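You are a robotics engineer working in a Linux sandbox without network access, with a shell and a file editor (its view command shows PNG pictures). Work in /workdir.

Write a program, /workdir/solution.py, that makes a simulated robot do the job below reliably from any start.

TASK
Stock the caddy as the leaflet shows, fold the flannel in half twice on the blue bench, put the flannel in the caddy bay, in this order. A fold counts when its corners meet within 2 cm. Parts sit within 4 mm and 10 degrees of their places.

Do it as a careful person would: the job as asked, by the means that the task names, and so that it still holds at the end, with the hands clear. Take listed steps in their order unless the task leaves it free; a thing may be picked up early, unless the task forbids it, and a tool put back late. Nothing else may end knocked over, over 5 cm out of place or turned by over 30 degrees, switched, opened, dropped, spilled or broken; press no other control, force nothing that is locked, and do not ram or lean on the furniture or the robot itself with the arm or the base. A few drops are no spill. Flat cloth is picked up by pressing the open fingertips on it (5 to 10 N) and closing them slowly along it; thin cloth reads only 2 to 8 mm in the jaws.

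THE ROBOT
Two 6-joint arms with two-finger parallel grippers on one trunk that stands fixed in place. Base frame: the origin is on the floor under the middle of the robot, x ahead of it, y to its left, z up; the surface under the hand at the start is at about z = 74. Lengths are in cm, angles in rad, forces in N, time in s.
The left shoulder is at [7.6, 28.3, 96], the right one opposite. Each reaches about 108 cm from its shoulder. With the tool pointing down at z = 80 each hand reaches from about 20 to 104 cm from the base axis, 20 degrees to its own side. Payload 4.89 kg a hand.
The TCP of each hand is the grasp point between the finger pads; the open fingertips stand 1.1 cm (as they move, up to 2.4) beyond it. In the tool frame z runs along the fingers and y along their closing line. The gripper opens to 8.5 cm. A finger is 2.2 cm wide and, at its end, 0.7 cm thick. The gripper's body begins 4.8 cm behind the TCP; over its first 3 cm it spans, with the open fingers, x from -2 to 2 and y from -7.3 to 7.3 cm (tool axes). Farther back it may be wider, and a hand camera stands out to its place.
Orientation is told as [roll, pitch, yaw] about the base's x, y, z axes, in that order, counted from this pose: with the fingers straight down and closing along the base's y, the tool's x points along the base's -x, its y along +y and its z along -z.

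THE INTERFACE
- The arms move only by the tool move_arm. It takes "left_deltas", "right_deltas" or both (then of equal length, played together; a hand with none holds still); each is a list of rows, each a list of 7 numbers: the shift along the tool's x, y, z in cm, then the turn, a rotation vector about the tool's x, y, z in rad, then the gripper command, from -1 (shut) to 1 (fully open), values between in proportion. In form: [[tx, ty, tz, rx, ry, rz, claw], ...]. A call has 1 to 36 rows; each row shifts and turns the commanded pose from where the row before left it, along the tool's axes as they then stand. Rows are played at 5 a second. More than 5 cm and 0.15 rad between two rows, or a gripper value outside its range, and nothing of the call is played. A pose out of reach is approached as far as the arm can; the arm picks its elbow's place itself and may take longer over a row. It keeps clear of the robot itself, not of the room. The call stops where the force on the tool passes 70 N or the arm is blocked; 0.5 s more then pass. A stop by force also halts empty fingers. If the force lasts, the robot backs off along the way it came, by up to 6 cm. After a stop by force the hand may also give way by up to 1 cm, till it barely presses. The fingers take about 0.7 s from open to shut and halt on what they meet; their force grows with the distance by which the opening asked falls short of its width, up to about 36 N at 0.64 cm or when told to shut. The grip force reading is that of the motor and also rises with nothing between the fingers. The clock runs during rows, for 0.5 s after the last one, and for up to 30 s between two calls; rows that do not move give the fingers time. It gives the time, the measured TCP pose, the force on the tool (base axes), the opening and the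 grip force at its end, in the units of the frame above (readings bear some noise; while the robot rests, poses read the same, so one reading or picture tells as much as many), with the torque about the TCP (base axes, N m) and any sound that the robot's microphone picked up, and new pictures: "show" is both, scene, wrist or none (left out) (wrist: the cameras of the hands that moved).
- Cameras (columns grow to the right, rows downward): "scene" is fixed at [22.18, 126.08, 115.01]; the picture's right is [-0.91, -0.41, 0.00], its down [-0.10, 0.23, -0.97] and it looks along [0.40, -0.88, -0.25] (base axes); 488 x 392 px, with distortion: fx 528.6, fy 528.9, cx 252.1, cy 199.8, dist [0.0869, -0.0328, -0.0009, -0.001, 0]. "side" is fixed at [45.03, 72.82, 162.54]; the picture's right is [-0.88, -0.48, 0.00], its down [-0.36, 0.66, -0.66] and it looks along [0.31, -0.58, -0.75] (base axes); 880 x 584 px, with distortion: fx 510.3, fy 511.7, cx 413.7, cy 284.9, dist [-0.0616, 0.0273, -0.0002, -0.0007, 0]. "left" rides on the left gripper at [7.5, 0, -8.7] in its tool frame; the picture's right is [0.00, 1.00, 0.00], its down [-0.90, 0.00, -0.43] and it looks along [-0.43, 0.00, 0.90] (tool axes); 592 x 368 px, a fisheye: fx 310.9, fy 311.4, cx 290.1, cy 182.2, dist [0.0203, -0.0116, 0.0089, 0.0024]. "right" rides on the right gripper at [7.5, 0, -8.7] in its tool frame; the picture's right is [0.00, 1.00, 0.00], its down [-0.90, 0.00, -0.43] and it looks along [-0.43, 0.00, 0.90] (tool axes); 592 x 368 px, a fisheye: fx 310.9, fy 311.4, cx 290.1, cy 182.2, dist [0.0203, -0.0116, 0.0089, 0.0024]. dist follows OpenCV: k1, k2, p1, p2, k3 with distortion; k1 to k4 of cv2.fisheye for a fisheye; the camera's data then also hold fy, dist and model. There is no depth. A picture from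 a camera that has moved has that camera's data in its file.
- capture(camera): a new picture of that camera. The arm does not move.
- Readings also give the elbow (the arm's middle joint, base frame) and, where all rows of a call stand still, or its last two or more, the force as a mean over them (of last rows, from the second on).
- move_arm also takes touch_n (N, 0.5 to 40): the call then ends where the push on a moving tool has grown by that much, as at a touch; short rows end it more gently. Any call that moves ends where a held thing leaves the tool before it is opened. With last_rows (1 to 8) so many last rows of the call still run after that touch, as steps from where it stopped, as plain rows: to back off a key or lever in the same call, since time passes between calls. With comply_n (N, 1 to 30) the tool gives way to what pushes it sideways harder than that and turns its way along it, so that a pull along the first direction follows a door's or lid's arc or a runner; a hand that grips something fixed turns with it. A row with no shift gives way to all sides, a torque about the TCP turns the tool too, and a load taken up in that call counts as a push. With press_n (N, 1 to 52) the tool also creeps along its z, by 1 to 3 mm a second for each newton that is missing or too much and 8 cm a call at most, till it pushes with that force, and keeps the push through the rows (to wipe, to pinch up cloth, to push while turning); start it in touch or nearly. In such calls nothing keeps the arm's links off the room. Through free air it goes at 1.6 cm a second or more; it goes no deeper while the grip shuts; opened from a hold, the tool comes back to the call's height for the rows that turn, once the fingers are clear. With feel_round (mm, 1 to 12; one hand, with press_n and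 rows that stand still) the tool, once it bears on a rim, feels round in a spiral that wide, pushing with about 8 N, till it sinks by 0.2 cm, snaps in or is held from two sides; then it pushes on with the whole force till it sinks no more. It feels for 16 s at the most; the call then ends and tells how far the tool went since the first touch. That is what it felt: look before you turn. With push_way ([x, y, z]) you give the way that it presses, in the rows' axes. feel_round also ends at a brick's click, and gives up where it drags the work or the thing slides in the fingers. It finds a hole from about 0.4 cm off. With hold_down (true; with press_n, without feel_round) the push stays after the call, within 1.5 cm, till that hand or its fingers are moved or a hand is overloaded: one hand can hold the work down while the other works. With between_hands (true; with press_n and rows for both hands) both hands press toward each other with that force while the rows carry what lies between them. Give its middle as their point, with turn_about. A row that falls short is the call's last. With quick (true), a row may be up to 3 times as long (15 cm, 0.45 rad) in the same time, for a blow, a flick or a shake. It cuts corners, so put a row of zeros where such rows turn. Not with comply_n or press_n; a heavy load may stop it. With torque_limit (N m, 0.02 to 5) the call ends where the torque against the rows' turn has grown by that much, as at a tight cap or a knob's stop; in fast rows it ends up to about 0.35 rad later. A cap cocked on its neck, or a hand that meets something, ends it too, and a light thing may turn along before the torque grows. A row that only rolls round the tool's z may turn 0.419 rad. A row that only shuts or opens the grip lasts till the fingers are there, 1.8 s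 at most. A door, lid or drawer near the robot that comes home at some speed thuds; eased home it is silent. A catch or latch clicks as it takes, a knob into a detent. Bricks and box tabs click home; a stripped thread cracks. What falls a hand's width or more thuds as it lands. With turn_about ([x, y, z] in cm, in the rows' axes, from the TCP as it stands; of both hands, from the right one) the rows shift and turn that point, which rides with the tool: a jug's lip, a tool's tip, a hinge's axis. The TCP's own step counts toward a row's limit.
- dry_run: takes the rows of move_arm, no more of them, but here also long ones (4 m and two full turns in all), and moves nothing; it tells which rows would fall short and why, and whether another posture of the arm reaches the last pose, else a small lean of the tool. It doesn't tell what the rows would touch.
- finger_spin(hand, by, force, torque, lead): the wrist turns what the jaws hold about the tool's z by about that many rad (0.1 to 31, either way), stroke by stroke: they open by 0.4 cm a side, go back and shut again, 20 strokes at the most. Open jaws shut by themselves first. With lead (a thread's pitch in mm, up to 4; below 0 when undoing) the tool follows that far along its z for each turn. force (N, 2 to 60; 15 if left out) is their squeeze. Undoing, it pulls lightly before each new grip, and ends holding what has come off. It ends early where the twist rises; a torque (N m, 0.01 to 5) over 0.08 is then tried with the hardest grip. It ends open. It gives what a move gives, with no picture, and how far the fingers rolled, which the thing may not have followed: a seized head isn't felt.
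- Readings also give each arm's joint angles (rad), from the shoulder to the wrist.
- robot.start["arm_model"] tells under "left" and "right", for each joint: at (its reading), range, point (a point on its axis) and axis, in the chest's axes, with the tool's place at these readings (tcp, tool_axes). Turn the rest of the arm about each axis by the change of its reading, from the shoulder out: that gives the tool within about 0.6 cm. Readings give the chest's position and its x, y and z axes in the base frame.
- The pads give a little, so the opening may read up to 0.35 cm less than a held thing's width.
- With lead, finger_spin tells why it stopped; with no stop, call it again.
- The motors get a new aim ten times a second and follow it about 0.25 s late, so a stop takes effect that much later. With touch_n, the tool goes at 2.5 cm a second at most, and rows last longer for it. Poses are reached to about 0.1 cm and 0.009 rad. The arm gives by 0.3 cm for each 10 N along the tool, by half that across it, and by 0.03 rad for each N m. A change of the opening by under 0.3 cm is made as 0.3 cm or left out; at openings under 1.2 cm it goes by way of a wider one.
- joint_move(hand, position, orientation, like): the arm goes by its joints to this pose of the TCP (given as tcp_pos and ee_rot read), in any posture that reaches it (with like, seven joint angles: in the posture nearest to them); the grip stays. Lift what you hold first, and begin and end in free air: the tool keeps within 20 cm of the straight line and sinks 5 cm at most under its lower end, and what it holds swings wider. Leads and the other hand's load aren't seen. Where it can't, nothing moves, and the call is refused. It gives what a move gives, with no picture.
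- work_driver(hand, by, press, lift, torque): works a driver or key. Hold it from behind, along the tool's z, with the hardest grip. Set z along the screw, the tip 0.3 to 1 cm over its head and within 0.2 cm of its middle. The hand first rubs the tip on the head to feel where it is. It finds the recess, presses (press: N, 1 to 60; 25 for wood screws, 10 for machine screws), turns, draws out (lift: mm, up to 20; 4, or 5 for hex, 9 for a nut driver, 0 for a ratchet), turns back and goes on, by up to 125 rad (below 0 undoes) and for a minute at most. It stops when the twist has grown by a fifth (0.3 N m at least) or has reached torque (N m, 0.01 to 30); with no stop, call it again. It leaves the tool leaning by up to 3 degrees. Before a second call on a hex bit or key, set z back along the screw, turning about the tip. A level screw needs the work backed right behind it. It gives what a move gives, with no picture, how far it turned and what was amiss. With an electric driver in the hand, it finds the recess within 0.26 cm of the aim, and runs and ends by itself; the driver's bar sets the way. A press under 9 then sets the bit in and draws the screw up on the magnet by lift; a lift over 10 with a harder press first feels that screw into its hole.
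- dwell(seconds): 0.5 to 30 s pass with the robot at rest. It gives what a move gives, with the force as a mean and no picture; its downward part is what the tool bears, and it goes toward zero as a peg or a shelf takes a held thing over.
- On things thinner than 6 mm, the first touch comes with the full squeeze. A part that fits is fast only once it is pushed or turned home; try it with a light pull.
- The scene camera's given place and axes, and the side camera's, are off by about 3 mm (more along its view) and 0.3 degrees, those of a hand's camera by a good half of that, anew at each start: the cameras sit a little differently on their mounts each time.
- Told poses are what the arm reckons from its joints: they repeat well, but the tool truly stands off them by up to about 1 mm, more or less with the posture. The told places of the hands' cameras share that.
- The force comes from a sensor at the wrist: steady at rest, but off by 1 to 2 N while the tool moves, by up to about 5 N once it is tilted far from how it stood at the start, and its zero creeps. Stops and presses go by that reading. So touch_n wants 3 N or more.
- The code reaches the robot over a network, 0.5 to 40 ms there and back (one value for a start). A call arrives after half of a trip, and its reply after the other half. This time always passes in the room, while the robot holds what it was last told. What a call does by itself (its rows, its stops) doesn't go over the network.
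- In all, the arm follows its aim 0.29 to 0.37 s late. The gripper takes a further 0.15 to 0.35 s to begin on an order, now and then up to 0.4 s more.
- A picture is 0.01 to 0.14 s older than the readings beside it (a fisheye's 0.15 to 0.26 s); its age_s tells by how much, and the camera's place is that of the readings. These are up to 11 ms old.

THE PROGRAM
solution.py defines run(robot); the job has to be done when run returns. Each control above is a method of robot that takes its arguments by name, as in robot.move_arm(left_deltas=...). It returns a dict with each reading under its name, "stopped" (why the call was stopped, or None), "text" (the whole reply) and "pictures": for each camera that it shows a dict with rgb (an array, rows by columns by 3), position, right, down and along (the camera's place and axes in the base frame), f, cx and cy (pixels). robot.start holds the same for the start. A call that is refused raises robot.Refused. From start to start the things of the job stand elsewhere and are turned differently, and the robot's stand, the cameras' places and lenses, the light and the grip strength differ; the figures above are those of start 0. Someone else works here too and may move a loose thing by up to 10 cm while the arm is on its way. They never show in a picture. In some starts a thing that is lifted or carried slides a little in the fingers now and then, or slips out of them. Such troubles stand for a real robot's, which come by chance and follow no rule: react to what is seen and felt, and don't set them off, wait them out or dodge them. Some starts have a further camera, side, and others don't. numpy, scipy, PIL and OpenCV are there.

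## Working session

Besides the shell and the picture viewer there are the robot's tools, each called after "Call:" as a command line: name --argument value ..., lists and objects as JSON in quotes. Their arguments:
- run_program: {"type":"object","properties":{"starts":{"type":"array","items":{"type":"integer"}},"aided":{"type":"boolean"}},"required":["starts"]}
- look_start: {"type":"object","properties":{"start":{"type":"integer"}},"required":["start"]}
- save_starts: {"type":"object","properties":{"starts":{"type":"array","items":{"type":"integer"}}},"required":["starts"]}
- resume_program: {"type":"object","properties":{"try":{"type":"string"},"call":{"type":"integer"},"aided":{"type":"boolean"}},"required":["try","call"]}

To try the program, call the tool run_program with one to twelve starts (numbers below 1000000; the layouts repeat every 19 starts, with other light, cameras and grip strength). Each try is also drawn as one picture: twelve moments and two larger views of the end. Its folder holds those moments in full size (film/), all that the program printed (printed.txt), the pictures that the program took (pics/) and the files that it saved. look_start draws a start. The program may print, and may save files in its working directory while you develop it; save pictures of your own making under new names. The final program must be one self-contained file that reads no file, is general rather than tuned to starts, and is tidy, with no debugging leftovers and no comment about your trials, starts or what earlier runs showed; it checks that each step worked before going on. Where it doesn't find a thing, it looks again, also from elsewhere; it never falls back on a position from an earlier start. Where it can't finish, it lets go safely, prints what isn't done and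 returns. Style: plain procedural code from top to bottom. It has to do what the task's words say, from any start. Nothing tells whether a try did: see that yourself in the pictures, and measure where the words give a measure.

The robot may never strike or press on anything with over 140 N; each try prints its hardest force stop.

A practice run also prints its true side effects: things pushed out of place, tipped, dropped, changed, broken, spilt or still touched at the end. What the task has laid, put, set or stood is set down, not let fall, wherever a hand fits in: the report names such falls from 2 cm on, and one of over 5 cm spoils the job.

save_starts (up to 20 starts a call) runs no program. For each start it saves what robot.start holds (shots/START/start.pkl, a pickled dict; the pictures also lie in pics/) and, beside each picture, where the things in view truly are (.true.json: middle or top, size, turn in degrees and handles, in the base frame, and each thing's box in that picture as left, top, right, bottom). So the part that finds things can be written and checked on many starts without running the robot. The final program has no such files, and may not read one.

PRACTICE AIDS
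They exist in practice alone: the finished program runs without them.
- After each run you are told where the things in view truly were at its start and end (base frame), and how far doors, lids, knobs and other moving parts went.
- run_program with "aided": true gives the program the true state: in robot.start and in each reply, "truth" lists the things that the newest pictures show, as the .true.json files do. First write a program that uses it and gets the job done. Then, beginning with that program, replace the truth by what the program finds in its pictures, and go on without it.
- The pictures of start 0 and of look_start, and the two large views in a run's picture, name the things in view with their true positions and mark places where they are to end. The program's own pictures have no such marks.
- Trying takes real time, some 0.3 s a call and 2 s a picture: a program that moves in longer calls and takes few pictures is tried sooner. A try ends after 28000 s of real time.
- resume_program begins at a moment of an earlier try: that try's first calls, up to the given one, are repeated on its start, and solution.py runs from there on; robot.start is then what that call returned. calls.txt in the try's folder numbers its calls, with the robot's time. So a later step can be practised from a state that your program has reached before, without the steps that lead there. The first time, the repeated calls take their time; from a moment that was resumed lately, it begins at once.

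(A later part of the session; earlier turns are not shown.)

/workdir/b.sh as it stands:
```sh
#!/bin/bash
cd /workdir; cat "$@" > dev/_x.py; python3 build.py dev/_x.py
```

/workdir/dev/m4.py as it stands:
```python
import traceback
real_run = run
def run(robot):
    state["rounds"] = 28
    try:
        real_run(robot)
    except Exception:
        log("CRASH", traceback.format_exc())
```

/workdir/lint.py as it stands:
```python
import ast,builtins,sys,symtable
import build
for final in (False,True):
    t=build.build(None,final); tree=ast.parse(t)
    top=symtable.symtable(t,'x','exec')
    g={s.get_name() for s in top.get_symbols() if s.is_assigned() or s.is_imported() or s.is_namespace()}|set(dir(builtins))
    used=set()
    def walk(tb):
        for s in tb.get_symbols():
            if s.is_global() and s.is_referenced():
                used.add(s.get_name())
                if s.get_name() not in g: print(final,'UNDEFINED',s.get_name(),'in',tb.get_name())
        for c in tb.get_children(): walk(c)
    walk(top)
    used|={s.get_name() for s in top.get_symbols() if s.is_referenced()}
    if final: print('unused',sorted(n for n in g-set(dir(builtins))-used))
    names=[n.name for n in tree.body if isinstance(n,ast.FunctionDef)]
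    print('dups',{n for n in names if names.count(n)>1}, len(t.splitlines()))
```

```bash
cd /workdir; cat src/g_spread.py src/h_fold.py src/i_main.py
```

```text
# ---------------------------------------------------------------- spreading the flannel

HEM = 3.4


def plan_pair(pair):
    """The cheapest way for both hands to take these two spots and then stand side by side, as (cost, spots, poses)."""
    options = [(math.inf, None, None)]
    for first, second in (pair, pair[::-1]):
        turn = wrap(bearing(first[0] - second[0]) - math.pi / 2)
        if abs(turn) < 1.8:
            spots = {"left": first, "right": second}
            cost, poses = plan_pinch(spots, {hand: turn - SIDE[hand] * math.pi / 2 for hand in HANDS}, (0.0, -0.35, 0.35))
            options.append((cost + 0.3 * abs(turn), spots, poses))
    return min(options, key=lambda option: option[0])


def hold_of_both(about, one_edge):
    """The middle between the hands, the angle away from the robot that is square to them plus `about`, and the hold for that angle.

    Hands that hold `one_edge` each turn their bit of it square to the line between them.
    """
    gap = (tip_of("left") - tip_of("right"))[:2]
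    middle, angle = tip_of("right")[:2] + gap / 2, bearing(-across(gap)) + about
    return middle, angle, {hand: (aside, yaw - one_edge * wrap(state["inward", hand] - angle, math.pi))
                           for hand, (aside, yaw) in hold_of(HANDS, middle, angle).items()}


def lay_out(about, one_edge, shape, tilt):
    """Lays the flannel that both hands hold so that it trails away from the robot, or turned by `about`. Gives the way that it trails."""
    middle, angle, hold = hold_of_both(about, one_edge)
    options = [(-2.5 * abs(slant), hold, angle, state["front"][1] + about + slant) for slant in (0.0, -0.25, 0.25, -0.5, 0.5)]
    return lay_down(middle, options, shape, 5.0, tilt)


def lay_over_edge(length, beyond, offset):
    """Hangs the flannel in front of the bench and draws it up over the near edge, so that no corner tucks under.

    It is left so far `beyond` that edge. Gives the way that it trails.
    """
    middle, angle, hold = hold_of_both(math.pi, True)
    new_angle, run = state["front"][1] + math.pi, length - HEM - beyond
    way, place = heading(new_angle), berth(np.array([0.0, 0.0, 0.0, length, LONG_SIDE]), 0.0, beyond)[:2]
    end = place + (HEM - length / 2) * way + offset * across(way)
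    log("place", end, "over edge", length, beyond)  #DEV
    hang(hold, middle, angle, end + (run + 6.0) * way, new_angle, length + 2.0)
    state["flannel"] = place
    stages = ((run + 6.0, length - 9.0, 0.0), (run / 2, 0.45 * run, 0.15), (3.0, 2.2, 0.5), (0.0, 1.2, 0.5))
    swing(hold, [(end + run * way, height, new_angle, tilt) for run, height, tilt in stages], step=2.0)
    return way


def is_near_edge(left, right, inward):
    """Whether cloth that lies this way from the hands' places is beyond them once they stand side by side."""
    return across(left - right) @ inward < 0


def lay_sheet(length=None, offset=0.0):
    """Lays out the flannel that hangs by one edge, with its middle `offset` toward the left hand, and lets go.

    The sheet is turned over, so that the creases of the pinches stand up and the fingers can stroke them out as they leave.
    Where its hanging length is known, it is laid ready for the first fold.
    """
    near = is_near_edge(tip_of("left")[:2], tip_of("right")[:2], heading(state["inward", "left"]))
    if near:
        way = lay_over_edge(length or LONG_SIDE, OVERHANG + 0.3 if length else -2.0, offset)
    else:
        way = lay_out(0.0, True, ((-4.0, LONG_SIDE - 2.0), (LONG_SIDE / 2,) * 2, offset), 0.5)
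    state["held"] = [tip_of(hand)[:2] for hand in HANDS]
    log("TURNED near", near, length); rel("laid", HANDS)  #DEV
    travel({hand: [(None, None, 1.4), (None, None, 3.0)] for hand in HANDS}, rest=2)
    ends = tip_poses({hand: (tip_of(hand)[:2] - 6.0 * way, 0.3, yaw_of(hand), -0.15 * way) for hand in HANDS})
    travel({hand: [(position + at_height(run * way, rise + np.abs(axes[2, :2]) @ (1.1, 2.2)), axes)
                   for run, rise in ((6.0, 0.4), (4.5, 0.1), (0.0, 0.1))] for hand, (position, axes) in ends.items()}, step=0.6)
    rel("swept", HANDS)  #DEV
    withdraw(*HANDS)


def draw_out(hand):
    """Drags the flannel that one hand holds down toward that hand's side. Gives the way that it trails."""
    start, angle = tip_of(hand)[:2], state["inward", hand]
    hold = hold_of([hand], start, angle)
    twist = hold[hand][1]
    options = [(slant, hold, angle, wrap(math.pi + SIDE[hand] * slant + twist) - twist) for slant in (1.6, 1.3, 1.0, 0.7)]
    return lay_down(start, options, ((0.0, 24.0, 38.5), (3.0, 9.0, 5.0), 0.0), 4.0, 0.2)


def plan_single(hands, points, real, aims):
    """The best pinch on the outline near one of the (aim, merit) and clear of all corners, as (spots, poses)."""
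    inward, tips = inward_ways(points), [corner["tip"] for corner in find_corners(points, real)] + [np.zeros(2)]
    usable = ndimage.minimum_filter1d(real, 21, mode="wrap") & (np.linalg.norm(points[:, None] - tips, axis=-1).min(1) > INSET)
    worth = np.max([merit - 0.5 * np.linalg.norm(points - aim, axis=1) for aim, merit in aims], 0)
    options = [(-math.inf, None, None)]
    for index in sorted(np.nonzero(usable)[0][::10], key=lambda index: -worth[index]):
        for hand in hands if worth[index] > max(option[0] for option in options) else ():
            spots = {hand: (points[index], inward[index])}
            cost, poses = plan_pinch(spots, {hand: 0.0}, (0.0, -0.3, 0.3, -0.6, 0.6))
            options.append((worth[index] - cost - 0.02 * abs(points[index][1] - 30 * SIDE[hand]), spots, poses))
    return max(options, key=lambda option: option[0])[1:]


def beside_corners(points, real, near=None):
    """(aim, merit) on the edges that leave the outline's corners, the farther from the tip the better."""
    return [(corner["apex"] + np.clip(length - 2.0, INSET, 8.0) * arm, corner["score"] + 0.15 * min(length, 10.0))
            for corner in find_corners(points, real) if near is None or np.linalg.norm(corner["tip"] - near) < 4.0
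            for arm, length in zip(corner["arms"], corner["lengths"])]


def open_out(points, real):
    """Draws the flannel out long, takes its far end with the other hand and lays it down with one fold, so that edges show."""
    spots, poses = plan_single(HANDS, points, real, beside_corners(points, real) + [(points[points[:, 0].argmin()], -2.0)])
    for least in (33.0, 30.0, 25.0):
        if spots is None:
            raise Trouble("no edge of the flannel is in reach")
        hand, = spots
        park(OTHER[hand])
        take(spots, poses)
        way, held = draw_out(hand), tip_of(hand)[:2]
        travel({OTHER[hand]: [(*watching_pose(OTHER[hand], held + 30.0 * way, 32.0), OPEN)]}, step=4.8, rest=2)
        points, real = flannel_outline([look(OTHER[hand])])
        farthest = points[((points - held) @ way).argmax()]
        spots, poses = plan_single([OTHER[hand]], points, real, beside_corners(points, real, farthest) + [(farthest, -2.0)])
        log("KITE", round(np.linalg.norm(farthest - held), 1), farthest, spots); ft("kite")  #DEV
        if spots and np.linalg.norm(farthest - held) > least and gap_between(
                arm_balls(hand, *state["pose"][hand]), arm_balls(OTHER[hand], *poses[OTHER[hand]])) > 3.0:
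            take(spots, poses)
            lay_out(math.pi, False, ((-2.0, 4.0, 26.0), (21.0, 20.0, 6.0), 0.0), 0.05)
            state["held"] = [tip_of(hand)[:2] for hand in HANDS]
            release(*HANDS)
            return
        release(hand)


def was_held(edge):
    """Whether this is the line by which the flannel was last laid out."""
    if "held" not in state:
        return False
    first, second = state["held"]
    return all(abs((xy - first) @ across(unit(second - first))) < 4.0 for xy, _ in edge["spots"])


def choose_edge(points, real):
    """The edge that is most worth taking with both hands, with its spots and poses, or None."""
    options = []
    for edge in sorted(find_edges(points, real), key=lambda edge: -edge["span"])[:8]:
        if edge["span"] > 10.0 and not was_held(edge):
            cost, spots, poses = plan_pair(edge["spots"])
            log("edge", [spot[0] for spot in edge["spots"]], round(edge["span"], 1), edge["whole"], round(edge["score"], 1), round(cost, 1))  #DEV
            if poses:
                merit = min(edge["span"], 21.0) + 8.0 * edge["whole"] + 3.0 * edge["score"]
                merit += 5.0 * is_near_edge(spots["left"][0], *spots["right"])
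                options.append((merit - 2.0 * cost, edge, spots, poses))
    return max(options, key=lambda option: option[0])[1:] if options else None


def spread(points, real, afresh):
    """One step toward a flat sheet: lays the flannel out by the best edge that shows, else or `afresh` by two far ends."""
    choice = None if afresh else choose_edge(points, real)
    log("SPREAD", choice and (round(choice[0]["span"], 1), choice[0]["whole"], np.round(choice[0]["insets"], 1)))  #DEV
    if choice is None:
        open_out(points, real)
        return
    edge, spots, poses = choice
    take(spots, poses)
    if edge["whole"]:
        lay_sheet(SHORT_SIDE if edge["span"] + sum(edge["insets"]) > (SHORT_SIDE + LONG_SIDE) / 2 - 0.5 else LONG_SIDE)
    else:
        beyond = (SHORT_SIDE + LONG_SIDE) / 4 - INSET - edge["span"] / 2
        lay_sheet(offset=beyond if spots["right"] is edge["spots"][0] else -beyond)


def lower_flannel():
    """After a mishap: lays down what the hands still hold, and takes them up."""
    holding = [hand for hand in HANDS if holds(hand)]
    empty = [hand for hand in HANDS if hand not in holding]
    if empty:
        travel({hand: [(None, None, max(state["asked"][hand], 3.0))] for hand in empty}, rest=2)
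        travel({hand: [(place_of(hand) - 4.0 * axes_of(hand)[:, 2] + 4.0 * UP,)] for hand in empty}, step=2.0)
        park(*empty)
    try:
        if len(holding) == 2:
            lay_sheet()
        elif holding:
            draw_out(*holding)
            release(*holding)
    except Trouble:
        travel({hand: [(at_height(place_of(hand), BENCH_Z + 6.0),)] for hand in holding}, step=2.0, touch_n=8.0)
        release(*holding)


# ---------------------------------------------------------------- the flannel as a rectangle

# A box is (x, y, angle, length along that angle, width). Its corners go by two signs: far or near, left or right.
CORNERS = np.array([[-1, 1], [-1, -1], [1, 1], [1, -1]])
# The corners of the four layers, from the bottom up, by their signs along the ways of the two folds.
LAYERS = np.array([[1, 1], [-1, 1], [-1, -1], [1, -1]])
ROUGH, TUCKED = 0.75, 1.0
OVERHANG = 2.8
CORNER_OVERHANG = 3.8
SIZES = ([(SHORT_SIDE, LONG_SIDE)], [(SHORT_SIDE / 2, LONG_SIDE), (LONG_SIDE / 2, SHORT_SIDE)], [(SHORT_SIDE / 2, LONG_SIDE / 2)])


def turned(box):
    """The same rectangle as seen from each of its sides, the one that faces the robot first."""
    boxes = [np.r_[box[:2], wrap(box[2] + quarter * math.pi / 2), np.roll(box[3:], quarter)] for quarter in range(4)]
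    return sorted(boxes, key=lambda box: abs(box[2]))


def facing(box, way):
    """The same rectangle with its length along this way."""
    return max(turned(box), key=lambda box: heading(box[2]) @ way)


def corner_of(box, signs):
    return box[:2] + (box[3:] / 2 * signs) @ frame(box[2])


def real_corner(points, box, signs):
    """Where this corner of the box is by the outline round it, and by how much the outline falls short of that place."""
    depths = box[3:] / 2 - (points - box[:2]) @ frame(box[2]).T * signs
    beside = (depths < 2.0) & (np.abs(depths[:, ::-1] - 5.5) < 2.5)
    apex = np.array([np.median(depth[near]) if near.any() else 0.0 for depth, near in zip(depths.T, beside.T)])
    short = (depths - apex).sum(1) / math.sqrt(2)
    if short.min() < 0.1:
        apex = depths[short < short.min() + 0.08].mean(0) - 0.1
    return corner_of(box, signs) - (apex * signs) @ frame(box[2]), short.min()


def neat_box(points, folds, slack):
    """The rectangle that the outline makes, if it is that of the sheet after so many neat folds; else None.

    A side that overhangs the bench droops, so it is reckoned from the far side and the length seen before.
    """
    middle, sizes, degrees = cv2.minAreaRect(points.astype(np.float32))
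    fit = least_squares(lambda box: (np.abs((points - box[:2]) @ frame(box[2]).T) - box[3:] / 2).max(1),
                        [*middle, math.radians(degrees), *sizes], loss="cauchy", f_scale=0.3)
    box = turned(fit.x)[0]
    droops = all(overhang(corner_of(box, signs)) > -0.5 for signs in CORNERS[:2])
    ragged = np.percentile(np.abs(fit.fun), 90)
    log("BOX", folds, box, "ragged %.2f" % ragged, np.array([real_corner(points, box, signs)[1] for signs in CORNERS]), droops)  #DEV
    for length, width in (size for pair in SIZES[folds] for size in (pair, pair[::-1])):
        excess = box[3:] - (length, width)
        if ragged < 1.5 and excess.max() < slack and excess[0] > -1.8 - 2.5 * droops and excess[1] > -1.8:
            if droops and length > 20.0:
                length = np.clip(state.get("length", length), length, length + 0.8 * folds)
                return np.r_[box[:2] + (box[3] - length) / 2 * heading(box[2]), box[2], length, box[4]]
            return box
    return None


def corner_toward(points, box, way):
    """The corner of the box that lies this way from its middle, as (place, way inward, how blunt)."""
    signs = np.sign(frame(box[2]) @ way)
    xy, blunt = real_corner(points, box, signs)
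    return xy, -unit(signs) @ frame(box[2]), blunt


def plan_folds(points, box):
    """The ways of the two folds, the first from the near side, and how blunt the bottom layer's corner is.

    A corner that is tucked under comes to light only when a fold turns it over, and it lies flat best between other layers.
    """
    options = []
    for ways in (frame(box[2]), frame(box[2]) * [[1], [-1]]):
        blunts = np.array([corner_toward(points, box, signs @ ways)[2] for signs in LAYERS])
        options.append((np.maximum(blunts - 0.35, 0.0) ** 2 @ (5.0, 1.0, 1.3, 3.0) + 5.0 * (blunts[0] > TUCKED), ways, blunts[0]))
        log("PLAN", round(options[-1][0], 2), blunts, ways.ravel())  #DEV
    return min(options, key=lambda option: option[0])[1:]


def outline_shift(points, views, part):
    """How far the outline has moved by these pictures, as told by a part of its points."""
    seen, real = flannel_outline(views)
    normals, shift = inward_ways(points)[part], np.zeros(2)
    facing = normals @ inward_ways(seen)[real].T > 0.9
    for slack in (3.0, 1.5, 0.8):
        gaps = np.linalg.norm(points[part, None] + shift - seen[real], axis=-1) + 99 * ~facing
        found = gaps.min(1, initial=99) < slack
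        if found.mean() < 0.25:
            raise Trouble("the flannel is not where it was")
        moves = (seen[real][gaps.argmin(1)] - points[part])[found]
        shift = least_squares(lambda shift: np.r_[((moves - shift) * normals[found]).sum(1), shift], shift, loss="soft_l1", f_scale=0.15).x
< truncated lines 285-431 >
...* heading(PITCH - math.pi / 2)
    return moved(spots, (shift[0] - back) * heading(angle)), height + shift[1], PITCH, width


def take_by_faces(spots, angle, splay):
    """Brings one finger of each hand up under the overhanging flannel and shuts the other on it from above."""
    first, *rest = scooping(spots, angle, 5.0, 10.0, OPEN)
    aside = 6.0 * (len(spots) - 1) * LEFT
    if not (steer([({hand: xy + SIDE[hand] * aside for hand, xy in first.items()}, *rest)], angle, splay, step=4.5)
            and steer([scooping(spots, angle, 4.5, -3.8, OPEN)], angle, splay, step=3.0, rest=1)):
        raise Trouble("an arm was stopped on its way to the flannel")
    steps = [(0.0, -3.8, OPEN)] * 2 + [(0.1, -2.4, OPEN), (0.4, -0.8, OPEN)] + [(0.4, -0.6, width) for width in np.arange(7.8, 2.5, -0.5)]
    steps += [(0.3, -0.2, 2.2), (0.2, 0.1, 1.6), (0.1, 0.4, 1.2), (0.0, 0.7, 0.0)]
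    steer([scooping(spots, angle, *step) for step in steps], angle, splay, step=1.2, rest=5)
    [look(h) for h in spots]; rel("gripped", spots)  #DEV
    if not all(holds(hand) for hand in spots):
        back_off(spots, angle, splay)
        raise Trouble("the fingers did not catch the flannel")


def back_off(spots, angle, splay):
    """Lets go of the flannel where it was taken by its faces."""
    steer([(spots, 0.9, PITCH, None)], angle, splay, step=1.5)
    steer([scooping(spots, angle, 0.7, -1.0, 3.5)] * 4 + [scooping(spots, angle, 6.0, -1.0, 3.5), scooping(spots, angle, 6.0, 10.0, 3.5)],
          angle, splay, step=1.5)


def smooth_down(spots, height, angle, pitch, splay, stroke, width):
    """Opens the fingers to this width, and with one of them strokes the end that they held over, in an arc that ends at this shift."""
    way, level = unit(stroke), math.copysign(0.12, stroke @ heading(angle))
    level = max(pitch, level, key=lambda pitch: pitch / level)
    steer([(spots, height, pitch, 1.2)] * 3 + [(moved(spots, (width / 2 - 0.6) * way), height + 0.9, pitch, width)] * 3, angle, splay, step=1.0)
    rel("opened", spots)  #DEV
    steer([(moved(spots, width / 2 * way + share * stroke), height + rise, level, None) for share, rise in ((0.35, 0.9), (0.7, 0.4), (1.0, -0.2))],
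          angle, splay, step=0.6)
    rel("stroked", spots)  #DEV
    withdraw(*spots)


def flip_stages(starts, ends, pitch, *sweeps):
    """Stages on the arc from the starts over to the ends, by the angle swept."""
    radius = max(np.linalg.norm(ends[hand] - starts[hand]) for hand in HANDS) / 2
    return [({hand: ends[hand] + (1 + math.cos(sweep)) / 2 * (starts[hand] - ends[hand]) for hand in HANDS},
             np.interp(sweep, (0, 2), (0.9, 1.5)) + 0.6 * radius * math.sin(sweep), np.interp(sweep, (0.3, 2.8), (PITCH, pitch)), None)
            for sweep in sweeps]


def plan_flip(points, box, free):
    """Where the fingertips take the box's near side, where they lay it so that its corners meet the far ones, and how deep they bite.

    The hands in `free` are on sides that end in the sheet's own corners; they keep off these, and the fold goes by them.
    """
    axes = frame(box[2])
    corners = {(end, hand): axes @ (real_corner(points, box, np.array([end, SIDE[hand]]))[0] - box[:2]) for end in (-1, 1) for hand in HANDS}
    aside = np.mean([corners[1, hand][1] - corners[-1, hand][1] for hand in free])
    loop = 1.2 if len(free) == 2 else 1.4
    spots, ends, bites = {}, {}, []
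    for hand in HANDS:
        near = np.array([-box[3] / 2, corners[-1, hand][1] - SIDE[hand] * (3.6 if hand in free else 2.2)])
        spots[hand] = edge_spot(box[:2] + near @ axes, box[2])
        bites.append((spots[hand] - box[:2]) @ axes[0] - near[0])
        far = corners[1, hand if hand in free else free[0]][0]
        ends[hand] = box[:2] + np.array([far - bites[-1] - loop, near[1] + aside]) @ axes
    log("bites", np.array(bites), "spots", *spots.values(), "ends", *ends.values(), "aside %.2f" % aside)  #DEV
    return spots, ends, max(bites)


def flip(points, box, free):
    """Takes the overhanging side by its faces and lays it over onto the far side.

    Where the far side is hard to reach, the hands first draw the flannel nearer.
    """
    spots, ends, bite = plan_flip(points, box, free)
    angle, inward = box[2], heading(box[2])
    splay = 0.25 if box[4] < 20.0 else 0.05
    options = [(pitch + 2.0 * max(pitch - 0.1, 0.0) + 0.07 * draw, draw, pitch)
               for draw in range(0, int(box[3] / 2 - 5)) for pitch in np.arange(-0.3, 0.6, 0.1)
               if min(spare_reach(hand, *slanted(hand, ends[hand] + (bite + 1.0 - draw) * inward, 1.5, angle, pitch, splay)) for hand in HANDS) > 1.0]
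    if not options:
        raise Trouble("the flannel's far side is out of reach")
    _, draw, pitch = min(options)
    log("flip draw", draw, "pitch", round(pitch, 2))  #DEV
    take_by_faces(spots, angle, splay)
    starts, ends, points = moved(spots, -draw * inward), moved(ends, -draw * inward), points - draw * inward
    state["flannel"] = box[:2] + (box[3] / 4 - draw) * inward
    try:
        if not steer(flip_stages(starts, ends, pitch, 0.0, 0.4, 0.8, 1.2, 1.6, 1.9), angle, splay, step=1.5, rest=2) or not all(map(holds, HANDS)):
            raise Trouble("the flannel slipped out of the fingers")
        rel("top", HANDS)  #DEV
        depth = points @ inward
        shift = outline_shift(points, [look(hand) for hand in HANDS], depth > depth.max() - 5.0)
        if np.linalg.norm(shift) > 3.5:
            raise Trouble("the flannel is not where it was")
        ends = moved(ends, shift - np.clip(shift, -0.3, 0.3))
        if not steer(flip_stages(starts, ends, pitch, 2.2, 2.5, 2.8, math.pi), angle, splay, step=1.2, rest=2) or not all(map(holds, HANDS)):
            raise Trouble("the flannel slipped out of the fingers")
    except Trouble:
        swept = math.acos(np.clip(1 - 2 * (tip_of("left")[:2] - starts["left"]) @ inward / ((ends["left"] - starts["left"]) @ inward), -1, 1))
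        steer(flip_stages(starts, ends, pitch, *np.linspace(swept, 0.0, 6)), angle, splay, step=1.5)
        back_off(starts, angle, splay)
        raise
    [look(h) for h in HANDS]; rel("down", HANDS)  #DEV
    smooth_down(ends, 1.5, angle, pitch, splay, (bite + 0.2) * inward, 3.4)


# ---------------------------------------------------------------- putting the flannel away

BAY_SIZE = np.array([21.0, 21.4])
BAY_FLOOR = 0.5


def check_caddy():
    """Looks whether the caddy still stands where it did, and follows it if not."""
    caddy = spot_caddy([view_from_above("right", state["caddy"][:2] + 10.0 * AHEAD, 26.0, 0.0)])
    log("CADDY", caddy, state["caddy"])  #DEV
    if caddy is not None and 2.0 < np.linalg.norm((caddy - state["caddy"])[:2]) < 12.0 and abs(wrap(caddy[2] - state["caddy"][2])) < 0.5:
        state["caddy"] = caddy


def put_in_bay(points, box):
    """Takes all layers by their overhanging open corner, hangs the folded flannel and lays it square in the middle of the bay."""
    park("left")
    check_caddy()
    angle = box[2] - math.pi / 4
    tip = points[points @ heading(angle) < (points @ heading(angle)).min() + 0.3].mean(0)
    spots = {"right": edge_spot(tip, angle)}
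    bite, reach = np.linalg.norm(spots["right"] - tip), np.linalg.norm(spots["right"] - box[:2])
    free = reach + np.linalg.norm(box[3:]) / 2
    take_by_faces(spots, angle, 0.0)
    new_angle = state["caddy"][2] + wrap(-state["caddy"][2], math.pi / 2) - math.pi / 4
    way, hold = heading(new_angle), {"right": (0.0, math.pi / 2)}
    end = from_caddy(state["caddy"], BAY_MIDDLE)[:2] - (reach - 0.9) * way
    log("bay", end, "bite %.1f free %.1f" % (bite, free))  #DEV
    swing(hold, [(spots["right"] + run * free * heading(angle), height * free, angle, tilt)
                 for run, height, tilt in ((0.1, 0.3, PITCH), (0.4, 0.8, 0.5), (0.7, 1.3, 0.3))], step=1.8)
    rel("raised", spots)  #DEV
    swing(hold, [(end + free * way, free + 6.0, new_angle, 0.3)], rest=4)
    rel("hung", spots)  #DEV
    swing(hold, [(end + run * free * way, BAY_FLOOR + 1.5 + height * free, new_angle, tilt)
                 for run, height, tilt in ((1.0, 0.92, 0.3), (0.55, 0.6, 0.4), (0.2, 0.25, 0.45), (0.0, 0.0, 0.45))], step=1.2)
    look("right"); rel("laid", spots)  #DEV
    smooth_down({"right": end}, BAY_FLOOR + 1.5, new_angle, 0.45, 0.0, -(bite - 0.5) * way, 2.0)


def flannel_on_caddy():
    """Looks down into the caddy. Gives the flannel's points in and over it, from the bay's middle and in the caddy's axes."""
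    middle = from_caddy(state["caddy"], BAY_MIDDLE)[:2]
    view = view_from_above("right", middle + 3.0 * AHEAD, 22.0, 0.0)
    orange = to_map(view, coloured(view, "flannel") & (view["red"] > 0.63) & (view["blue"] < -0.8), BENCH_Z + 1.2) > 0.5
    cloth = largest(cv2.morphologyEx(orange.astype(np.uint8), cv2.MORPH_OPEN, disc(6)) > 0)
    return (MAP_XY[cloth & caddy_map(2.0)] - middle) @ frame(state["caddy"][2]).T


def press_in_bay(spot, width):
    """The pose that has the right hand's fingertips on the bay's floor at this place; the hand comes to 4 cm above it."""
    poses = tip_poses({"right": (from_caddy(state["caddy"], BAY_MIDDLE + spot)[:2], BAY_FLOOR, 0.0, 0.0)}, slack=0)
    come_over(poses, width, 4.0)
    return poses


def centre_in_bay():
    """Checks that the folded flannel lies in the bay, and slides it to the middle where it is near a wall."""
    for _ in range(4):
        cloth = flannel_on_caddy()
        log("INBAY", len(cloth) * CELL ** 2, cloth.min(0, initial=99), cloth.max(0, initial=-99)); ft("inbay")  #DEV
        if not 0.75 < len(cloth) * CELL ** 2 / (SHORT_SIDE * LONG_SIDE / 4) < 1.3:
            break
        offset = (cloth.min(0) + cloth.max(0)) / 2
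        if (np.abs(cloth) < BAY_SIZE / 2).all() and np.linalg.norm(offset) < 2.0:
            return
        (position, axes), = press_in_bay(offset, 6.0).values()
        move("right", position - UP, axes, step=0.4, touch_n=3.0)
        travel({"right": [(None,), (place_of("right") - at_height(offset @ frame(state["caddy"][2]), 0.0),)]}, step=0.6, press_n=5.0)
        withdraw("right")
    raise Trouble("the flannel does not lie folded in the bay")


def fetch_back():
    """If the flannel has come down in the bay, pinches it up and lays it on the bench again."""
    cloth = flannel_on_caddy()
    within = cloth[(np.abs(cloth) < BAY_SIZE / 2 - [3.0, 5.5]).all(1)]
    log("FETCH", len(cloth), len(within))  #DEV
    if len(within) * CELL ** 2 > 10.0:
        if pinch(press_in_bay(within[np.linalg.norm(within - cloth.mean(0), axis=1).argmin()], 5.0), 5.0, 7.0):
            raise Trouble("the fingers did not catch the flannel")
        carry({"right": [(tip_of("right")[:2], 28.0, 0.0, 0.0)]})
        state["inward", "right"] = math.pi / 2
        draw_out("right")
        release("right")


# ---------------------------------------------------------------- the job

def overhangs(box):
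    return all(OVERHANG - 0.9 < overhang(corner_of(box, signs)) < OVERHANG + 0.8 for signs in CORNERS[:2])


def fold_step(points, box, job):
    """Does the next step with a flannel that lies flat or neatly folded. Tells whether there was one."""
    if job["rough"] is None:
        corners = [(way, *corner_toward(points, box, way)) for way in CORNERS @ frame(box[2])]
        if any(blunt > 3.0 for *_, blunt in corners):
            return False
        job["rough"] = [way for way, xy, _, blunt in corners if blunt > ROUGH and overhang(xy) < 0.0]
    if job["rough"]:
        for way in job["rough"]:
            sweep_corner(*corner_toward(points, box, way))
        job["rough"] = []
        return True
    if job["ways"] is None:
        job["ways"], blunt = plan_folds(points, box)
        if blunt > TUCKED + 0.3 * job["attempt"]:
            job["stale"] = 9
            return False
    ways, folds = np.array([heading(facing(box, way)[2]) for way in job["ways"]]), job["folds"]
    if folds == 2:
        box = facing(box, ways.sum(0) @ frame(-0.75 * math.pi))
        if abs(box[2] - state["front"][1] - math.pi / 4) < 0.3 and abs(overhang(corner_of(box, CORNERS[0])) - CORNER_OVERHANG) < 0.8:
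            job["fallen"] = True
            put_in_bay(points, box)
            centre_in_bay()
            job["folds"] = 3
            return True
        turn = berth_corner(box)
    elif overhangs(facing(box, ways[folds])):
        flip(points, facing(box, ways[folds]), [hand for hand in HANDS if folds == 0 or SIDE[hand] * ways[0] @ LEFT > 0])
        job.update(folds=folds + 1, rough=[ways[0] + ways[1], ways[0] - ways[1]][:2 - folds])
        return True
    else:
        turn = berth_side(facing(box, ways[folds]), folds)
    job["ways"] = ways @ frame(turn or 0.0)
    return turn is not None


def fold_and_stow():
    """Looks at the flannel, does the next step that its state calls for, and so on until it lies folded in the bay."""
    job = {"folds": 0, "ways": None, "rough": None, "fallen": False, "widest": 0.0, "stale": 0, "attempt": 0}
    job.update(state.get("job", {}))  #DEV
    mishaps = 0
    for _ in range(state.get("rounds", 60)):
        try:
            if job["fallen"]:
                fetch_back()
            job["fallen"] = True
            points, real = overview()
            job["fallen"] = False
            state["job"] = job; keep("round")  #DEV
            share = cv2.contourArea(points.astype(np.float32)) / (SHORT_SIDE * LONG_SIDE)
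            log("ROUND", _, "folds", job["folds"], "share", round(share, 2), "stale", job["stale"])  #DEV
            box = neat_box(points, job["folds"], 1.3)
            if box is None or not fold_step(points, box, job):
                stale = 0 if share > job["widest"] + 0.06 and job["stale"] < 9 else job["stale"] + 1
                afresh = job["folds"] > 0 or share < 0.35 or stale > 1
                job.update(widest=0.0 if afresh else max(job["widest"], share), stale=0 if afresh else stale,
                           attempt=job["attempt"] + (job["ways"] is not None), folds=0, ways=None, rough=None)
                spread(points, real, afresh)
            if job["folds"] == 3:
                return
        except Trouble as trouble:
            log("TROUBLE", trouble); ft("trouble", True)  #DEV
            lower_flannel()
            mishaps += 1
            if mishaps > 20:
                raise
    raise Trouble("the flannel is not folded")


def run(robot):
    begin(robot)
    undone = ["stock the caddy", "fold the flannel and put it in the bay"]
    try:
        stock_caddy()
        undone.pop(0)
        home = state["block"]
        undone.append("put the daubers' block back")
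        clear_block()
        find_flannel()
        find_front()
        fold_and_stow()
        undone.pop(0)
        shift_block(home["middle"][:2], home["yaw"])
    except (Trouble, robot.Refused) as trouble:
        print(f"Stopped: {trouble}. Not done: {'; '.join(undone)}.")
        log("GAVEUP", trouble)  #DEV
    park(*HANDS)
    ft("END", True)  #DEV
```

```bash
cd /workdir; ./b.sh dev/m4.py; python3 lint.py 2>&1 | tail; cp -r src src_old11; sed -n 95,245p src/h_fold.py
```

```text
dups set() 2249
unused ['run']
dups set() 2163
    log("shift", shift, found.mean().round(2))  #DEV
    return shift


# ---------------------------------------------------------------- smoothing the flannel's corners

def sweep_corner(xy, inward, blunt):
    """Sweeps the shut fingertips just over the cloth and out over this corner, so that a tip which is turned up lies out again."""
    hand = "left" if xy[1] > 0 else "right"
    run = (2.0 * max(blunt, 1.3) + 3.0) * inward
    start = xy + run - 0.8 * inward
    farther = max(start, start - run, key=lambda place: np.linalg.norm(place - shoulder(hand)[:2]))
    position, axes = tip_poses({hand: (farther, 0.0, wrap(bearing(inward) + math.pi / 2, math.pi), 0.0)}, slack=0)[hand]
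    position = position + at_height(start - farther, 0.0)
    park(OTHER[hand])
    come_over({hand: (position, axes)}, 0.0, 3.0)
    move(hand, position - 0.6 * UP, axes, step=0.4, touch_n=3.0)
    log("IRON", hand, xy, round(blunt, 1), round(place_of(hand)[2] - position[2], 2))  #DEV
    position[2] = place_of(hand)[2] + 0.3
    travel({hand: [(position, axes), (position - at_height(run, 0.0),)]}, step=0.6)
    ft("ironing", True)  #DEV
    withdraw(hand)
    ft("ironed", True)  #DEV


# ---------------------------------------------------------------- sliding the flannel to the bench's edge

def room_of(box, places):
    """How clear of things this rectangle is at each (x, y, angle), and how far inside the bench's edges."""
    shape = strip(AHEAD, (-box[3] / 2, box[3] / 2), (box[4] / 2,) * 2) @ [1, 1j]
    points = (places[..., :2] @ [1, 1j])[..., None] + np.exp(1j * places[..., 2:]) * shape
    points = np.stack([points.real, points.imag], -1)
    return map_value(state["room"], points, 9.0).min(-1), map_value(state["inside"], points, -9.0).min(-1)


def berth(box, slant, beyond):
    """The (x, y, angle), clear of things, at which the rectangle stands at a slant to the bench's near edge and so far beyond it.

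    With no overhang it stands far enough in to turn without a corner catching on that edge.
    """
    point, angle = state["front"]
    depth = box[3:] / 2 @ np.abs(heading(slant)) - beyond if beyond else np.linalg.norm(box[3:]) / 2 + 2.0
    places = np.array([[*point + np.array([depth, aside]) @ frame(angle), angle + slant] for aside in np.arange(-20.0, 20.0, 0.5)])
    detour = 0.05 * np.abs(places[:, 1] - box[1]) + 0.1 * np.maximum(np.abs(places[:, 1]) - 3.0, 0.0)
    return places[np.argmax(np.minimum(room_of(box, places)[0], 4.0) - detour)]


def plan_slide(box, goal, presses, yaw):
    """The cheapest way to slide the rectangle, turn it and slide it on to its goal, with the hands at these places of it.

    The hands end at this yaw. Gives the cost and the hands' poses on the way; None for these if it would run into something.
    """
    turn = np.array([0.0, 0.0, wrap(goal[2] - box[2])])
    vias = [box[:2], *goal[:2] + box_points(np.arange(0.0, 17.0, 1.0), np.arange(-10.0, 15.0, 2.0), (0,))[:, :2]]
    routes = np.array([[box[:3], [*via, box[2]], [*via, box[2]] + turn, [*goal[:2], box[2]] + turn] for via in vias])
    room, inside = room_of(box, np.linspace(routes[:, :-1], routes[:, 1:], 7, axis=2).reshape(len(vias), -1, 3))
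    costs = (0.06 * np.linalg.norm(np.diff(routes[..., :2], axis=1), axis=2).sum(1) - np.minimum(room, 2.0).mean(1)
             - np.minimum(room.min(1), 2.0) - np.minimum(inside.min(1) + CORNER_OVERHANG, 0.0)
             - 2.0 * abs(turn[2]) * np.minimum(inside[:, 7:14].min(1) - 1.5, 0.0))
    clear = room.min(1) > np.minimum(room[:, 0], 0.7) - 0.5
    options = [(math.inf, None)]
    for index in np.argsort(costs + 99 * ~clear)[:min(12, clear.sum())]:
        legs = [np.linspace(start, end, 1 + math.ceil(np.linalg.norm((end - start) * [1, 1, 20]) / 4))[1:]
                for start, end in zip(routes[index], routes[index][1:])]
        try:
            stages = [tip_poses({hand: (place[:2] + offset @ frame(place[2]), 0.0, place[2] - box[2] - turn[2] + yaw, 0.0)
                                 for hand, offset in presses.items()}, slack=0) for place in np.vstack([box[:3], *legs])]
        except Trouble:
            continue
        lean = max(np.linalg.norm(yaw_and_lean(pose[1])[1]) for stage in stages for pose in stage.values())
        options.append((costs[index] + 3.0 * lean + 0.3 * abs(yaw - turn[2]), stages))
    return min(options, key=lambda option: option[0])


def slide(options, width):
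    """Presses the fingertips on the flannel and slides it by the best of these (box, goal, presses, yaw). Gives its turn, or None."""
    (cost, stages), box, goal = min(((plan_slide(*option), *option[:2]) for option in options), key=lambda plan: plan[0][0])
    log("slide", round(cost, 2), box, goal)  #DEV
    if stages is None:
        return None
    hands = list(stages[0])
    if len(hands) == 1:
        park(OTHER[hands[0]])
    come_over(stages[0], width, 3.0)
    for hand, (position, axes) in stages[0].items():
        move(hand, position - (0.5 + TIP - tip_length(width)) * UP, axes, step=0.4, touch_n=3.0)
    ft("pressed", True)  #DEV
    sunk = {hand: (place_of(hand) - stages[0][hand][0])[2] * UP for hand in hands}
    travel({hand: [(None,)] + [(stage[hand][0] + sunk[hand], stage[hand][1]) for stage in stages[1:]] for hand in hands}, step=1.5, press_n=5.0)
    ft("slid", True)  #DEV
    withdraw(*hands)
    state["flannel"] = goal[:2]
    return wrap(goal[2] - box[2])


def berth_side(box, folds):
    """Turns the sheet or the halved sheet square to the bench's near edge; once it is so, slides it until its near side overhangs."""
    turn = wrap(state["front"][1] - box[2])
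    goal = berth(box, 0.0, OVERHANG * (abs(turn) < 0.35))
    if overhang(box[:2]) < -box[3] / 2:
        state["length"] = box[3]
    if folds == 1:
        return slide([(box, goal, {hand: sign * SIDE[hand] * (box[3] / 2 - 6.5) * AHEAD for hand in HANDS}, yaw)
                      for sign in (1, -1) for yaw in (math.pi / 4, -math.pi / 4)], 0.0)
    if abs(turn) < 0.35:
        lead = np.sign((goal - box[:3])[:2] @ heading(box[2])) * (box[3] / 2 - 7.0)
        return slide([(box, goal, {hand: np.array([lead, SIDE[hand] * (box[4] / 2 - 6.5)]) for hand in HANDS}, 0.0)], 0.0)
    return slide([(box, goal, {hand: 10.5 * SIDE[hand] * across(heading(-box[2] - turn / 2)) for hand in HANDS}, turn / 2)], 0.0)


def berth_corner(box):
    """Turns the folded flannel's near left corner to the bench's near edge; once it is so, slides it until that corner overhangs."""
    turn = wrap(state["front"][1] + math.pi / 4 - box[2])
    goal = berth(box, math.pi / 4, CORNER_OVERHANG * (abs(turn) < 0.5))
    return slide([(box, goal, {"right": (box[3:] / 2 - 7.0) * [-1, 1]}, yaw) for yaw in (math.pi / 2, -math.pi / 2)], OPEN)


# ---------------------------------------------------------------- folding the flannel

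PITCH = 0.75


def slanted(hand, xy, height, angle, pitch, splay):
    """The pose whose fingertips are there and close in the upright plane along `angle`: pitched that way, and swung inward by `splay`."""
    way = heading(angle)
    axes = tool_axes(0.0, pitch * way) @ DOWN @ tool_axes(angle - SIDE[hand] * math.pi / 2, -SIDE[hand] * splay * across(way))
    return at_height(xy, BENCH_Z + height) - TIP * axes[:, 2], axes


def steer(stages, angle, splay, **options):
    """Takes the fingertips through stages of ({hand: xy}, height, pitch, opening). Tells whether nothing stopped them."""
    return travel({hand: [(*slanted(hand, spots[hand], height, angle, pitch, splay), width) for spots, height, pitch, width in stages]
                   for hand in stages[0][0]}, **options)


def moved(spots, shift):
    return {hand: xy + shift for hand, xy in spots.items()}


def edge_spot(xy, angle):
    """Where the line from xy along this angle is just short of the bench's near edge."""
    return xy + (overhang(xy) - 0.3) / math.cos(angle - state["front"][1]) * heading(angle)


def scooping(spots, angle, back, height, width):
    """The stage that has the lower fingertips so far back from these spots and so high."""
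    shift = width / 2 * heading(PITCH) + (TIP - tip_length(width)) * heading(PITCH - math.pi / 2)
    return moved(spots, (shift[0] - back) * heading(angle)), height + shift[1], PITCH, width


def take_by_faces(spots, angle, splay):
```

Call:
run_program --starts '[90,91,92,93,95,105]' --aided true

```text
start 90: the program ran to its end; ended at 830 s after 489 calls; force stops 0; side effects: none; picture: runs/045_start90/film.png
truly, at the start (base frame, cm): cream jar middle [75.0, 46.2, 76.3], turned -120.0 degrees; welt brush middle [82.5, -6.5, 75.9], turned 64.0 degrees; suede eraser middle [70.9, 28.3, 75.7], turned 81.0 degrees; white dauber middle [65.3, 21.8, 76.9], turned -8.0 degrees; red dauber middle [92.6, 42.8, 76.9], turned -17.0 degrees; flannel middle [88.2, 16.8, 76.0], its own corners [[97.0, 23.4, 76.9], [90.8, 15.5, 74.1], [91.3, 6.1, 77.2], [82.4, 25.6, 74.1]], 25% lying open; blue bench top [94.7, -4.7, 74.0], turned -90.0 degrees; caddy bay top [86.2, -38.2, 74.5], turned -90.0 degrees; dauber block middle [67.2, 12.3, 75.0], turned -90.0 degrees
truly, at the end (base frame, cm): cream jar middle [71.0, -30.4, 76.8], turned -47.0 degrees; welt brush middle [72.8, -39.4, 76.4], turned 90.0 degrees; suede eraser middle [68.9, -39.2, 76.2], turned 90.0 degrees; white dauber middle [69.0, -46.8, 77.3], turned -24.0 degrees; red dauber middle [72.9, -46.9, 77.3], turned -45.0 degrees; flannel middle [86.3, -37.2, 74.9], its own corners [[78.6, -30.0, 74.7], [79.4, -29.3, 74.7], [79.1, -29.8, 75.2], [78.9, -29.8, 74.8]], 26% lying open; blue bench top [94.7, -4.7, 74.0], turned -90.0 degrees; caddy bay top [86.2, -38.2, 74.5], turned -90.0 degrees; laces middle [72.2, 71.5, 74.9], turned -85.0 degrees

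start 91: the program ran to its end; ended at 1017 s after 560 calls; force stops 0; side effects: none; picture: runs/045_start91/film.png
truly, at the start (base frame, cm): cream jar middle [66.6, 46.7, 76.3], turned 123.0 degrees; welt brush middle [62.5, 26.8, 75.9], turned -154.0 degrees; suede eraser middle [78.2, 50.4, 75.7], turned -119.0 degrees; white dauber middle [61.8, -3.5, 76.9], turned -75.0 degrees; red dauber middle [76.9, 4.2, 76.9], turned 144.0 degrees; flannel middle [86.7, 34.5, 76.2], its own corners [[91.0, 42.5, 78.1], [91.2, 33.8, 74.1], [90.3, 29.0, 76.8], [81.1, 39.4, 74.1]], 26% lying open; blue bench top [89.7, 0.3, 74.0], turned -90.0 degrees; caddy bay top [81.2, -33.2, 74.5], turned -90.0 degrees; dauber block middle [62.2, 17.3, 75.0], turned -90.0 degrees; shine caddy middle [77.4, -33.2, 75.5], turned -90.0 degrees
truly, at the end (base frame, cm): cream jar middle [66.1, -25.6, 76.8], turned -164.0 degrees; welt brush middle [67.9, -34.3, 76.4], turned 90.0 degrees; suede eraser middle [63.9, -34.3, 76.2], turned -90.0 degrees; white dauber middle [64.0, -41.8, 77.3], turned -89.0 degrees; red dauber middle [67.9, -41.7, 77.3], turned 125.0 degrees; flannel middle [80.8, -32.2, 75.0], its own corners [[72.4, -25.9, 74.9], [73.2, -25.8, 75.8], [72.8, -25.0, 74.6], [72.7, -26.0, 74.8]], 26% lying open; blue bench top [89.7, 0.3, 74.0], turned -90.0 degrees; caddy bay top [81.2, -33.2, 74.5], turned -90.0 degrees; dauber block middle [61.9, 17.6, 75.0], turned -90.0 degrees; shine caddy middle [77.4, -33.2, 75.5], turned -90.0 degrees

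start 92: the program ran to its end; ended at 842 s after 473 calls; force stops 0; side effects: none; picture: runs/045_start92/film.png
truly, at the start (base frame, cm): cream jar middle [78.9, -8.3, 76.3], turned 176.0 degrees; welt brush middle [60.3, 28.1, 75.9], turned -101.0 degrees; suede eraser middle [70.1, 34.6, 75.7], turned -122.0 degrees; white dauber middle [75.9, 28.7, 76.9], turned 124.0 degrees; red dauber middle [62.8, 18.8, 76.9], turned -24.0 degrees; flannel middle [88.7, 15.5, 76.0], its own corners [[93.8, 23.1, 77.9], [93.1, 14.1, 74.1], [93.6, 5.9, 77.0], [81.4, 21.3, 74.1]], 22% lying open; blue bench top [89.7, -9.7, 74.0], turned -90.0 degrees; caddy bay top [81.2, -43.2, 74.5], turned -90.0 degrees; laces middle [67.2, 66.5, 74.9], turned -85.0 degrees; dauber block middle [62.2, 7.3, 75.0], turned -90.0 degrees; nail tin middle [77.2, 66.5, 74.8], turned -90.0 degrees; spool middle [87.7, 66.5, 75.1], turned -90.0 degrees; glue middle [67.2, 76.0, 74.9], turned -85.0 degrees
truly, at the end (base frame, cm): cream jar middle [66.0, -35.5, 76.8], turned -114.0 degrees; welt brush middle [67.9, -44.5, 76.4], turned -90.0 degrees; suede eraser middle [64.0, -44.3, 76.2], turned -90.0 degrees; white dauber middle [64.0, -51.7, 77.3], turned 96.0 degrees; red dauber middle [67.7, -51.8, 77.3], turned -43.0 degrees; flannel middle [80.4, -42.6, 74.9], its own corners [[73.6, -34.5, 75.0], [73.6, -34.7, 75.1], [74.5, -34.1, 75.5], [73.5, -35.5, 74.9]], 26% lying open; blue bench top [89.7, -9.7, 74.0], turned -90.0 degrees; caddy bay top [81.2, -43.2, 74.5], turned -90.0 degrees; shine caddy middle [77.4, -43.2, 75.5], turned -90.0 degrees

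start 93: the program ran to its end; ended at 1001 s after 584 calls; force stops 0; side effects: none; picture: runs/045_start93/film.png
truly, at the start (base frame, cm): cream jar middle [74.6, 52.7, 76.3], turned -26.0 degrees; welt brush middle [68.0, 43.5, 75.9], turned 108.0 degrees; suede eraser middle [63.5, 27.5, 75.7], turned 46.0 degrees; white dauber middle [70.5, 22.1, 76.9], turned 94.0 degrees; red dauber middle [76.8, 45.1, 76.9], turned 48.0 degrees; flannel middle [88.5, 28.0, 76.0], its own corners [[95.5, 37.2, 75.6], [92.8, 27.5, 74.1], [96.1, 17.4, 75.4], [80.2, 33.2, 74.1]], 26% lying open; blue bench top [89.7, 0.3, 74.0], turned -90.0 degrees; caddy bay top [81.2, -33.2, 74.5], turned -90.0 degrees; dauber block middle [62.2, 17.3, 75.0], turned -90.0 degrees; shine caddy middle [77.4, -33.2, 75.5], turned -90.0 degrees
truly, at the end (base frame, cm): cream jar middle [66.1, -25.4, 76.8], turned 34.0 degrees; welt brush middle [67.9, -34.2, 76.4], turned 90.0 degrees; suede eraser middle [64.1, -34.3, 76.2], turned 90.0 degrees; white dauber middle [64.0, -41.8, 77.3], turned 65.0 degrees; red dauber middle [67.9, -41.8, 77.3], turned 32.0 degrees; flannel middle [81.0, -32.9, 75.0], its own corners [[74.6, -24.8, 75.8], [74.5, -24.9, 74.6], [74.7, -24.8, 75.0], [73.5, -25.3, 75.0]], 26% lying open; blue bench top [89.7, 0.3, 74.0], turned -90.0 degrees; caddy bay top [81.2, -33.2, 74.5], turned -90.0 degrees; dauber block middle [62.0, 17.4, 75.0], turned -90.0 degrees; shine caddy middle [77.4, -33.2, 75.5], turned -90.0 degrees

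start 95: the program ran to its end; ended at 1061 s after 589 calls; force stops 0; side effects: none; picture: runs/045_start95/film.png
truly, at the start (base frame, cm): cream jar middle [77.6, 42.9, 76.3], turned -107.0 degrees; welt brush middle [89.7, 31.7, 75.9], turned -58.0 degrees; suede eraser middle [73.2, 13.4, 75.7], turned 69.0 degrees; white dauber middle [62.6, 19.9, 76.9], turned -127.0 degrees; red dauber middle [77.7, 27.4, 76.9], turned 180.0 degrees; flannel middle [91.1, 15.1, 75.8], its own corners [[97.4, 22.6, 74.4], [95.0, 13.3, 74.1], [95.9, 4.3, 76.1], [80.1, 21.1, 74.1]], 28% lying open; blue bench top [94.7, -9.7, 74.0], turned -90.0 degrees; caddy bay top [86.2, -43.2, 74.5], turned -90.0 degrees; dauber block middle [67.2, 7.3, 75.0], turned -90.0 degrees
truly, at the end (base frame, cm): cream jar middle [70.8, -35.4, 76.8], turned -15.0 degrees; welt brush middle [72.6, -44.5, 76.4], turned -90.0 degrees; suede eraser middle [68.9, -44.3, 76.2], turned 90.0 degrees; white dauber middle [69.0, -51.8, 77.3], turned -142.0 degrees; red dauber middle [72.8, -51.8, 77.3], turned 173.0 degrees; flannel middle [86.1, -42.0, 74.9], its own corners [[77.8, -35.2, 75.0], [80.0, -35.3, 76.8], [78.0, -35.7, 74.6], [78.1, -35.0, 74.6]], 26% lying open; blue bench top [94.7, -9.7, 74.0], turned -90.0 degrees; caddy bay top [86.2, -43.2, 74.5], turned -90.0 degrees; laces middle [72.2, 66.5, 74.9], turned -85.0 degrees

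start 105: the program ran to its end; ended at 1279 s after 667 calls; force stops 0; side effects: none; picture: runs/045_start105/film.png
truly, at the start (base frame, cm): cream jar middle [76.1, 26.5, 76.3], turned -112.0 degrees; welt brush middle [93.3, 42.0, 75.9], turned -109.0 degrees; suede eraser middle [87.9, -5.7, 75.7], turned -96.0 degrees; white dauber middle [74.0, 34.4, 76.9], turned -23.0 degrees; red dauber middle [75.0, 41.5, 76.9], turned -130.0 degrees; flannel middle [100.8, 19.8, 76.0], its own corners [[107.1, 28.5, 74.8], [103.4, 18.8, 74.1], [105.1, 10.9, 78.0], [92.0, 23.8, 74.1]], 26% lying open; blue bench top [99.7, -4.7, 74.0], turned -90.0 degrees; caddy bay top [91.2, -38.2, 74.5], turned -90.0 degrees; dauber block middle [72.2, 12.3, 75.0], turned -90.0 degrees
truly, at the end (base frame, cm): cream jar middle [75.8, -30.4, 76.8], turned -52.0 degrees; welt brush middle [77.6, -39.1, 76.4], turned -90.0 degrees; suede eraser middle [73.9, -39.4, 76.2], turned -90.0 degrees; white dauber middle [74.0, -46.8, 77.3], turned -39.0 degrees; red dauber middle [77.9, -46.9, 77.3], turned -175.0 degrees; flannel middle [91.1, -37.7, 75.0], its own corners [[84.2, -30.5, 74.6], [83.8, -30.8, 74.7], [83.4, -30.2, 75.1], [84.3, -29.7, 76.5]], 27% lying open; blue bench top [99.7, -4.7, 74.0], turned -90.0 degrees; caddy bay top [91.2, -38.2, 74.5], turned -90.0 degrees
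```

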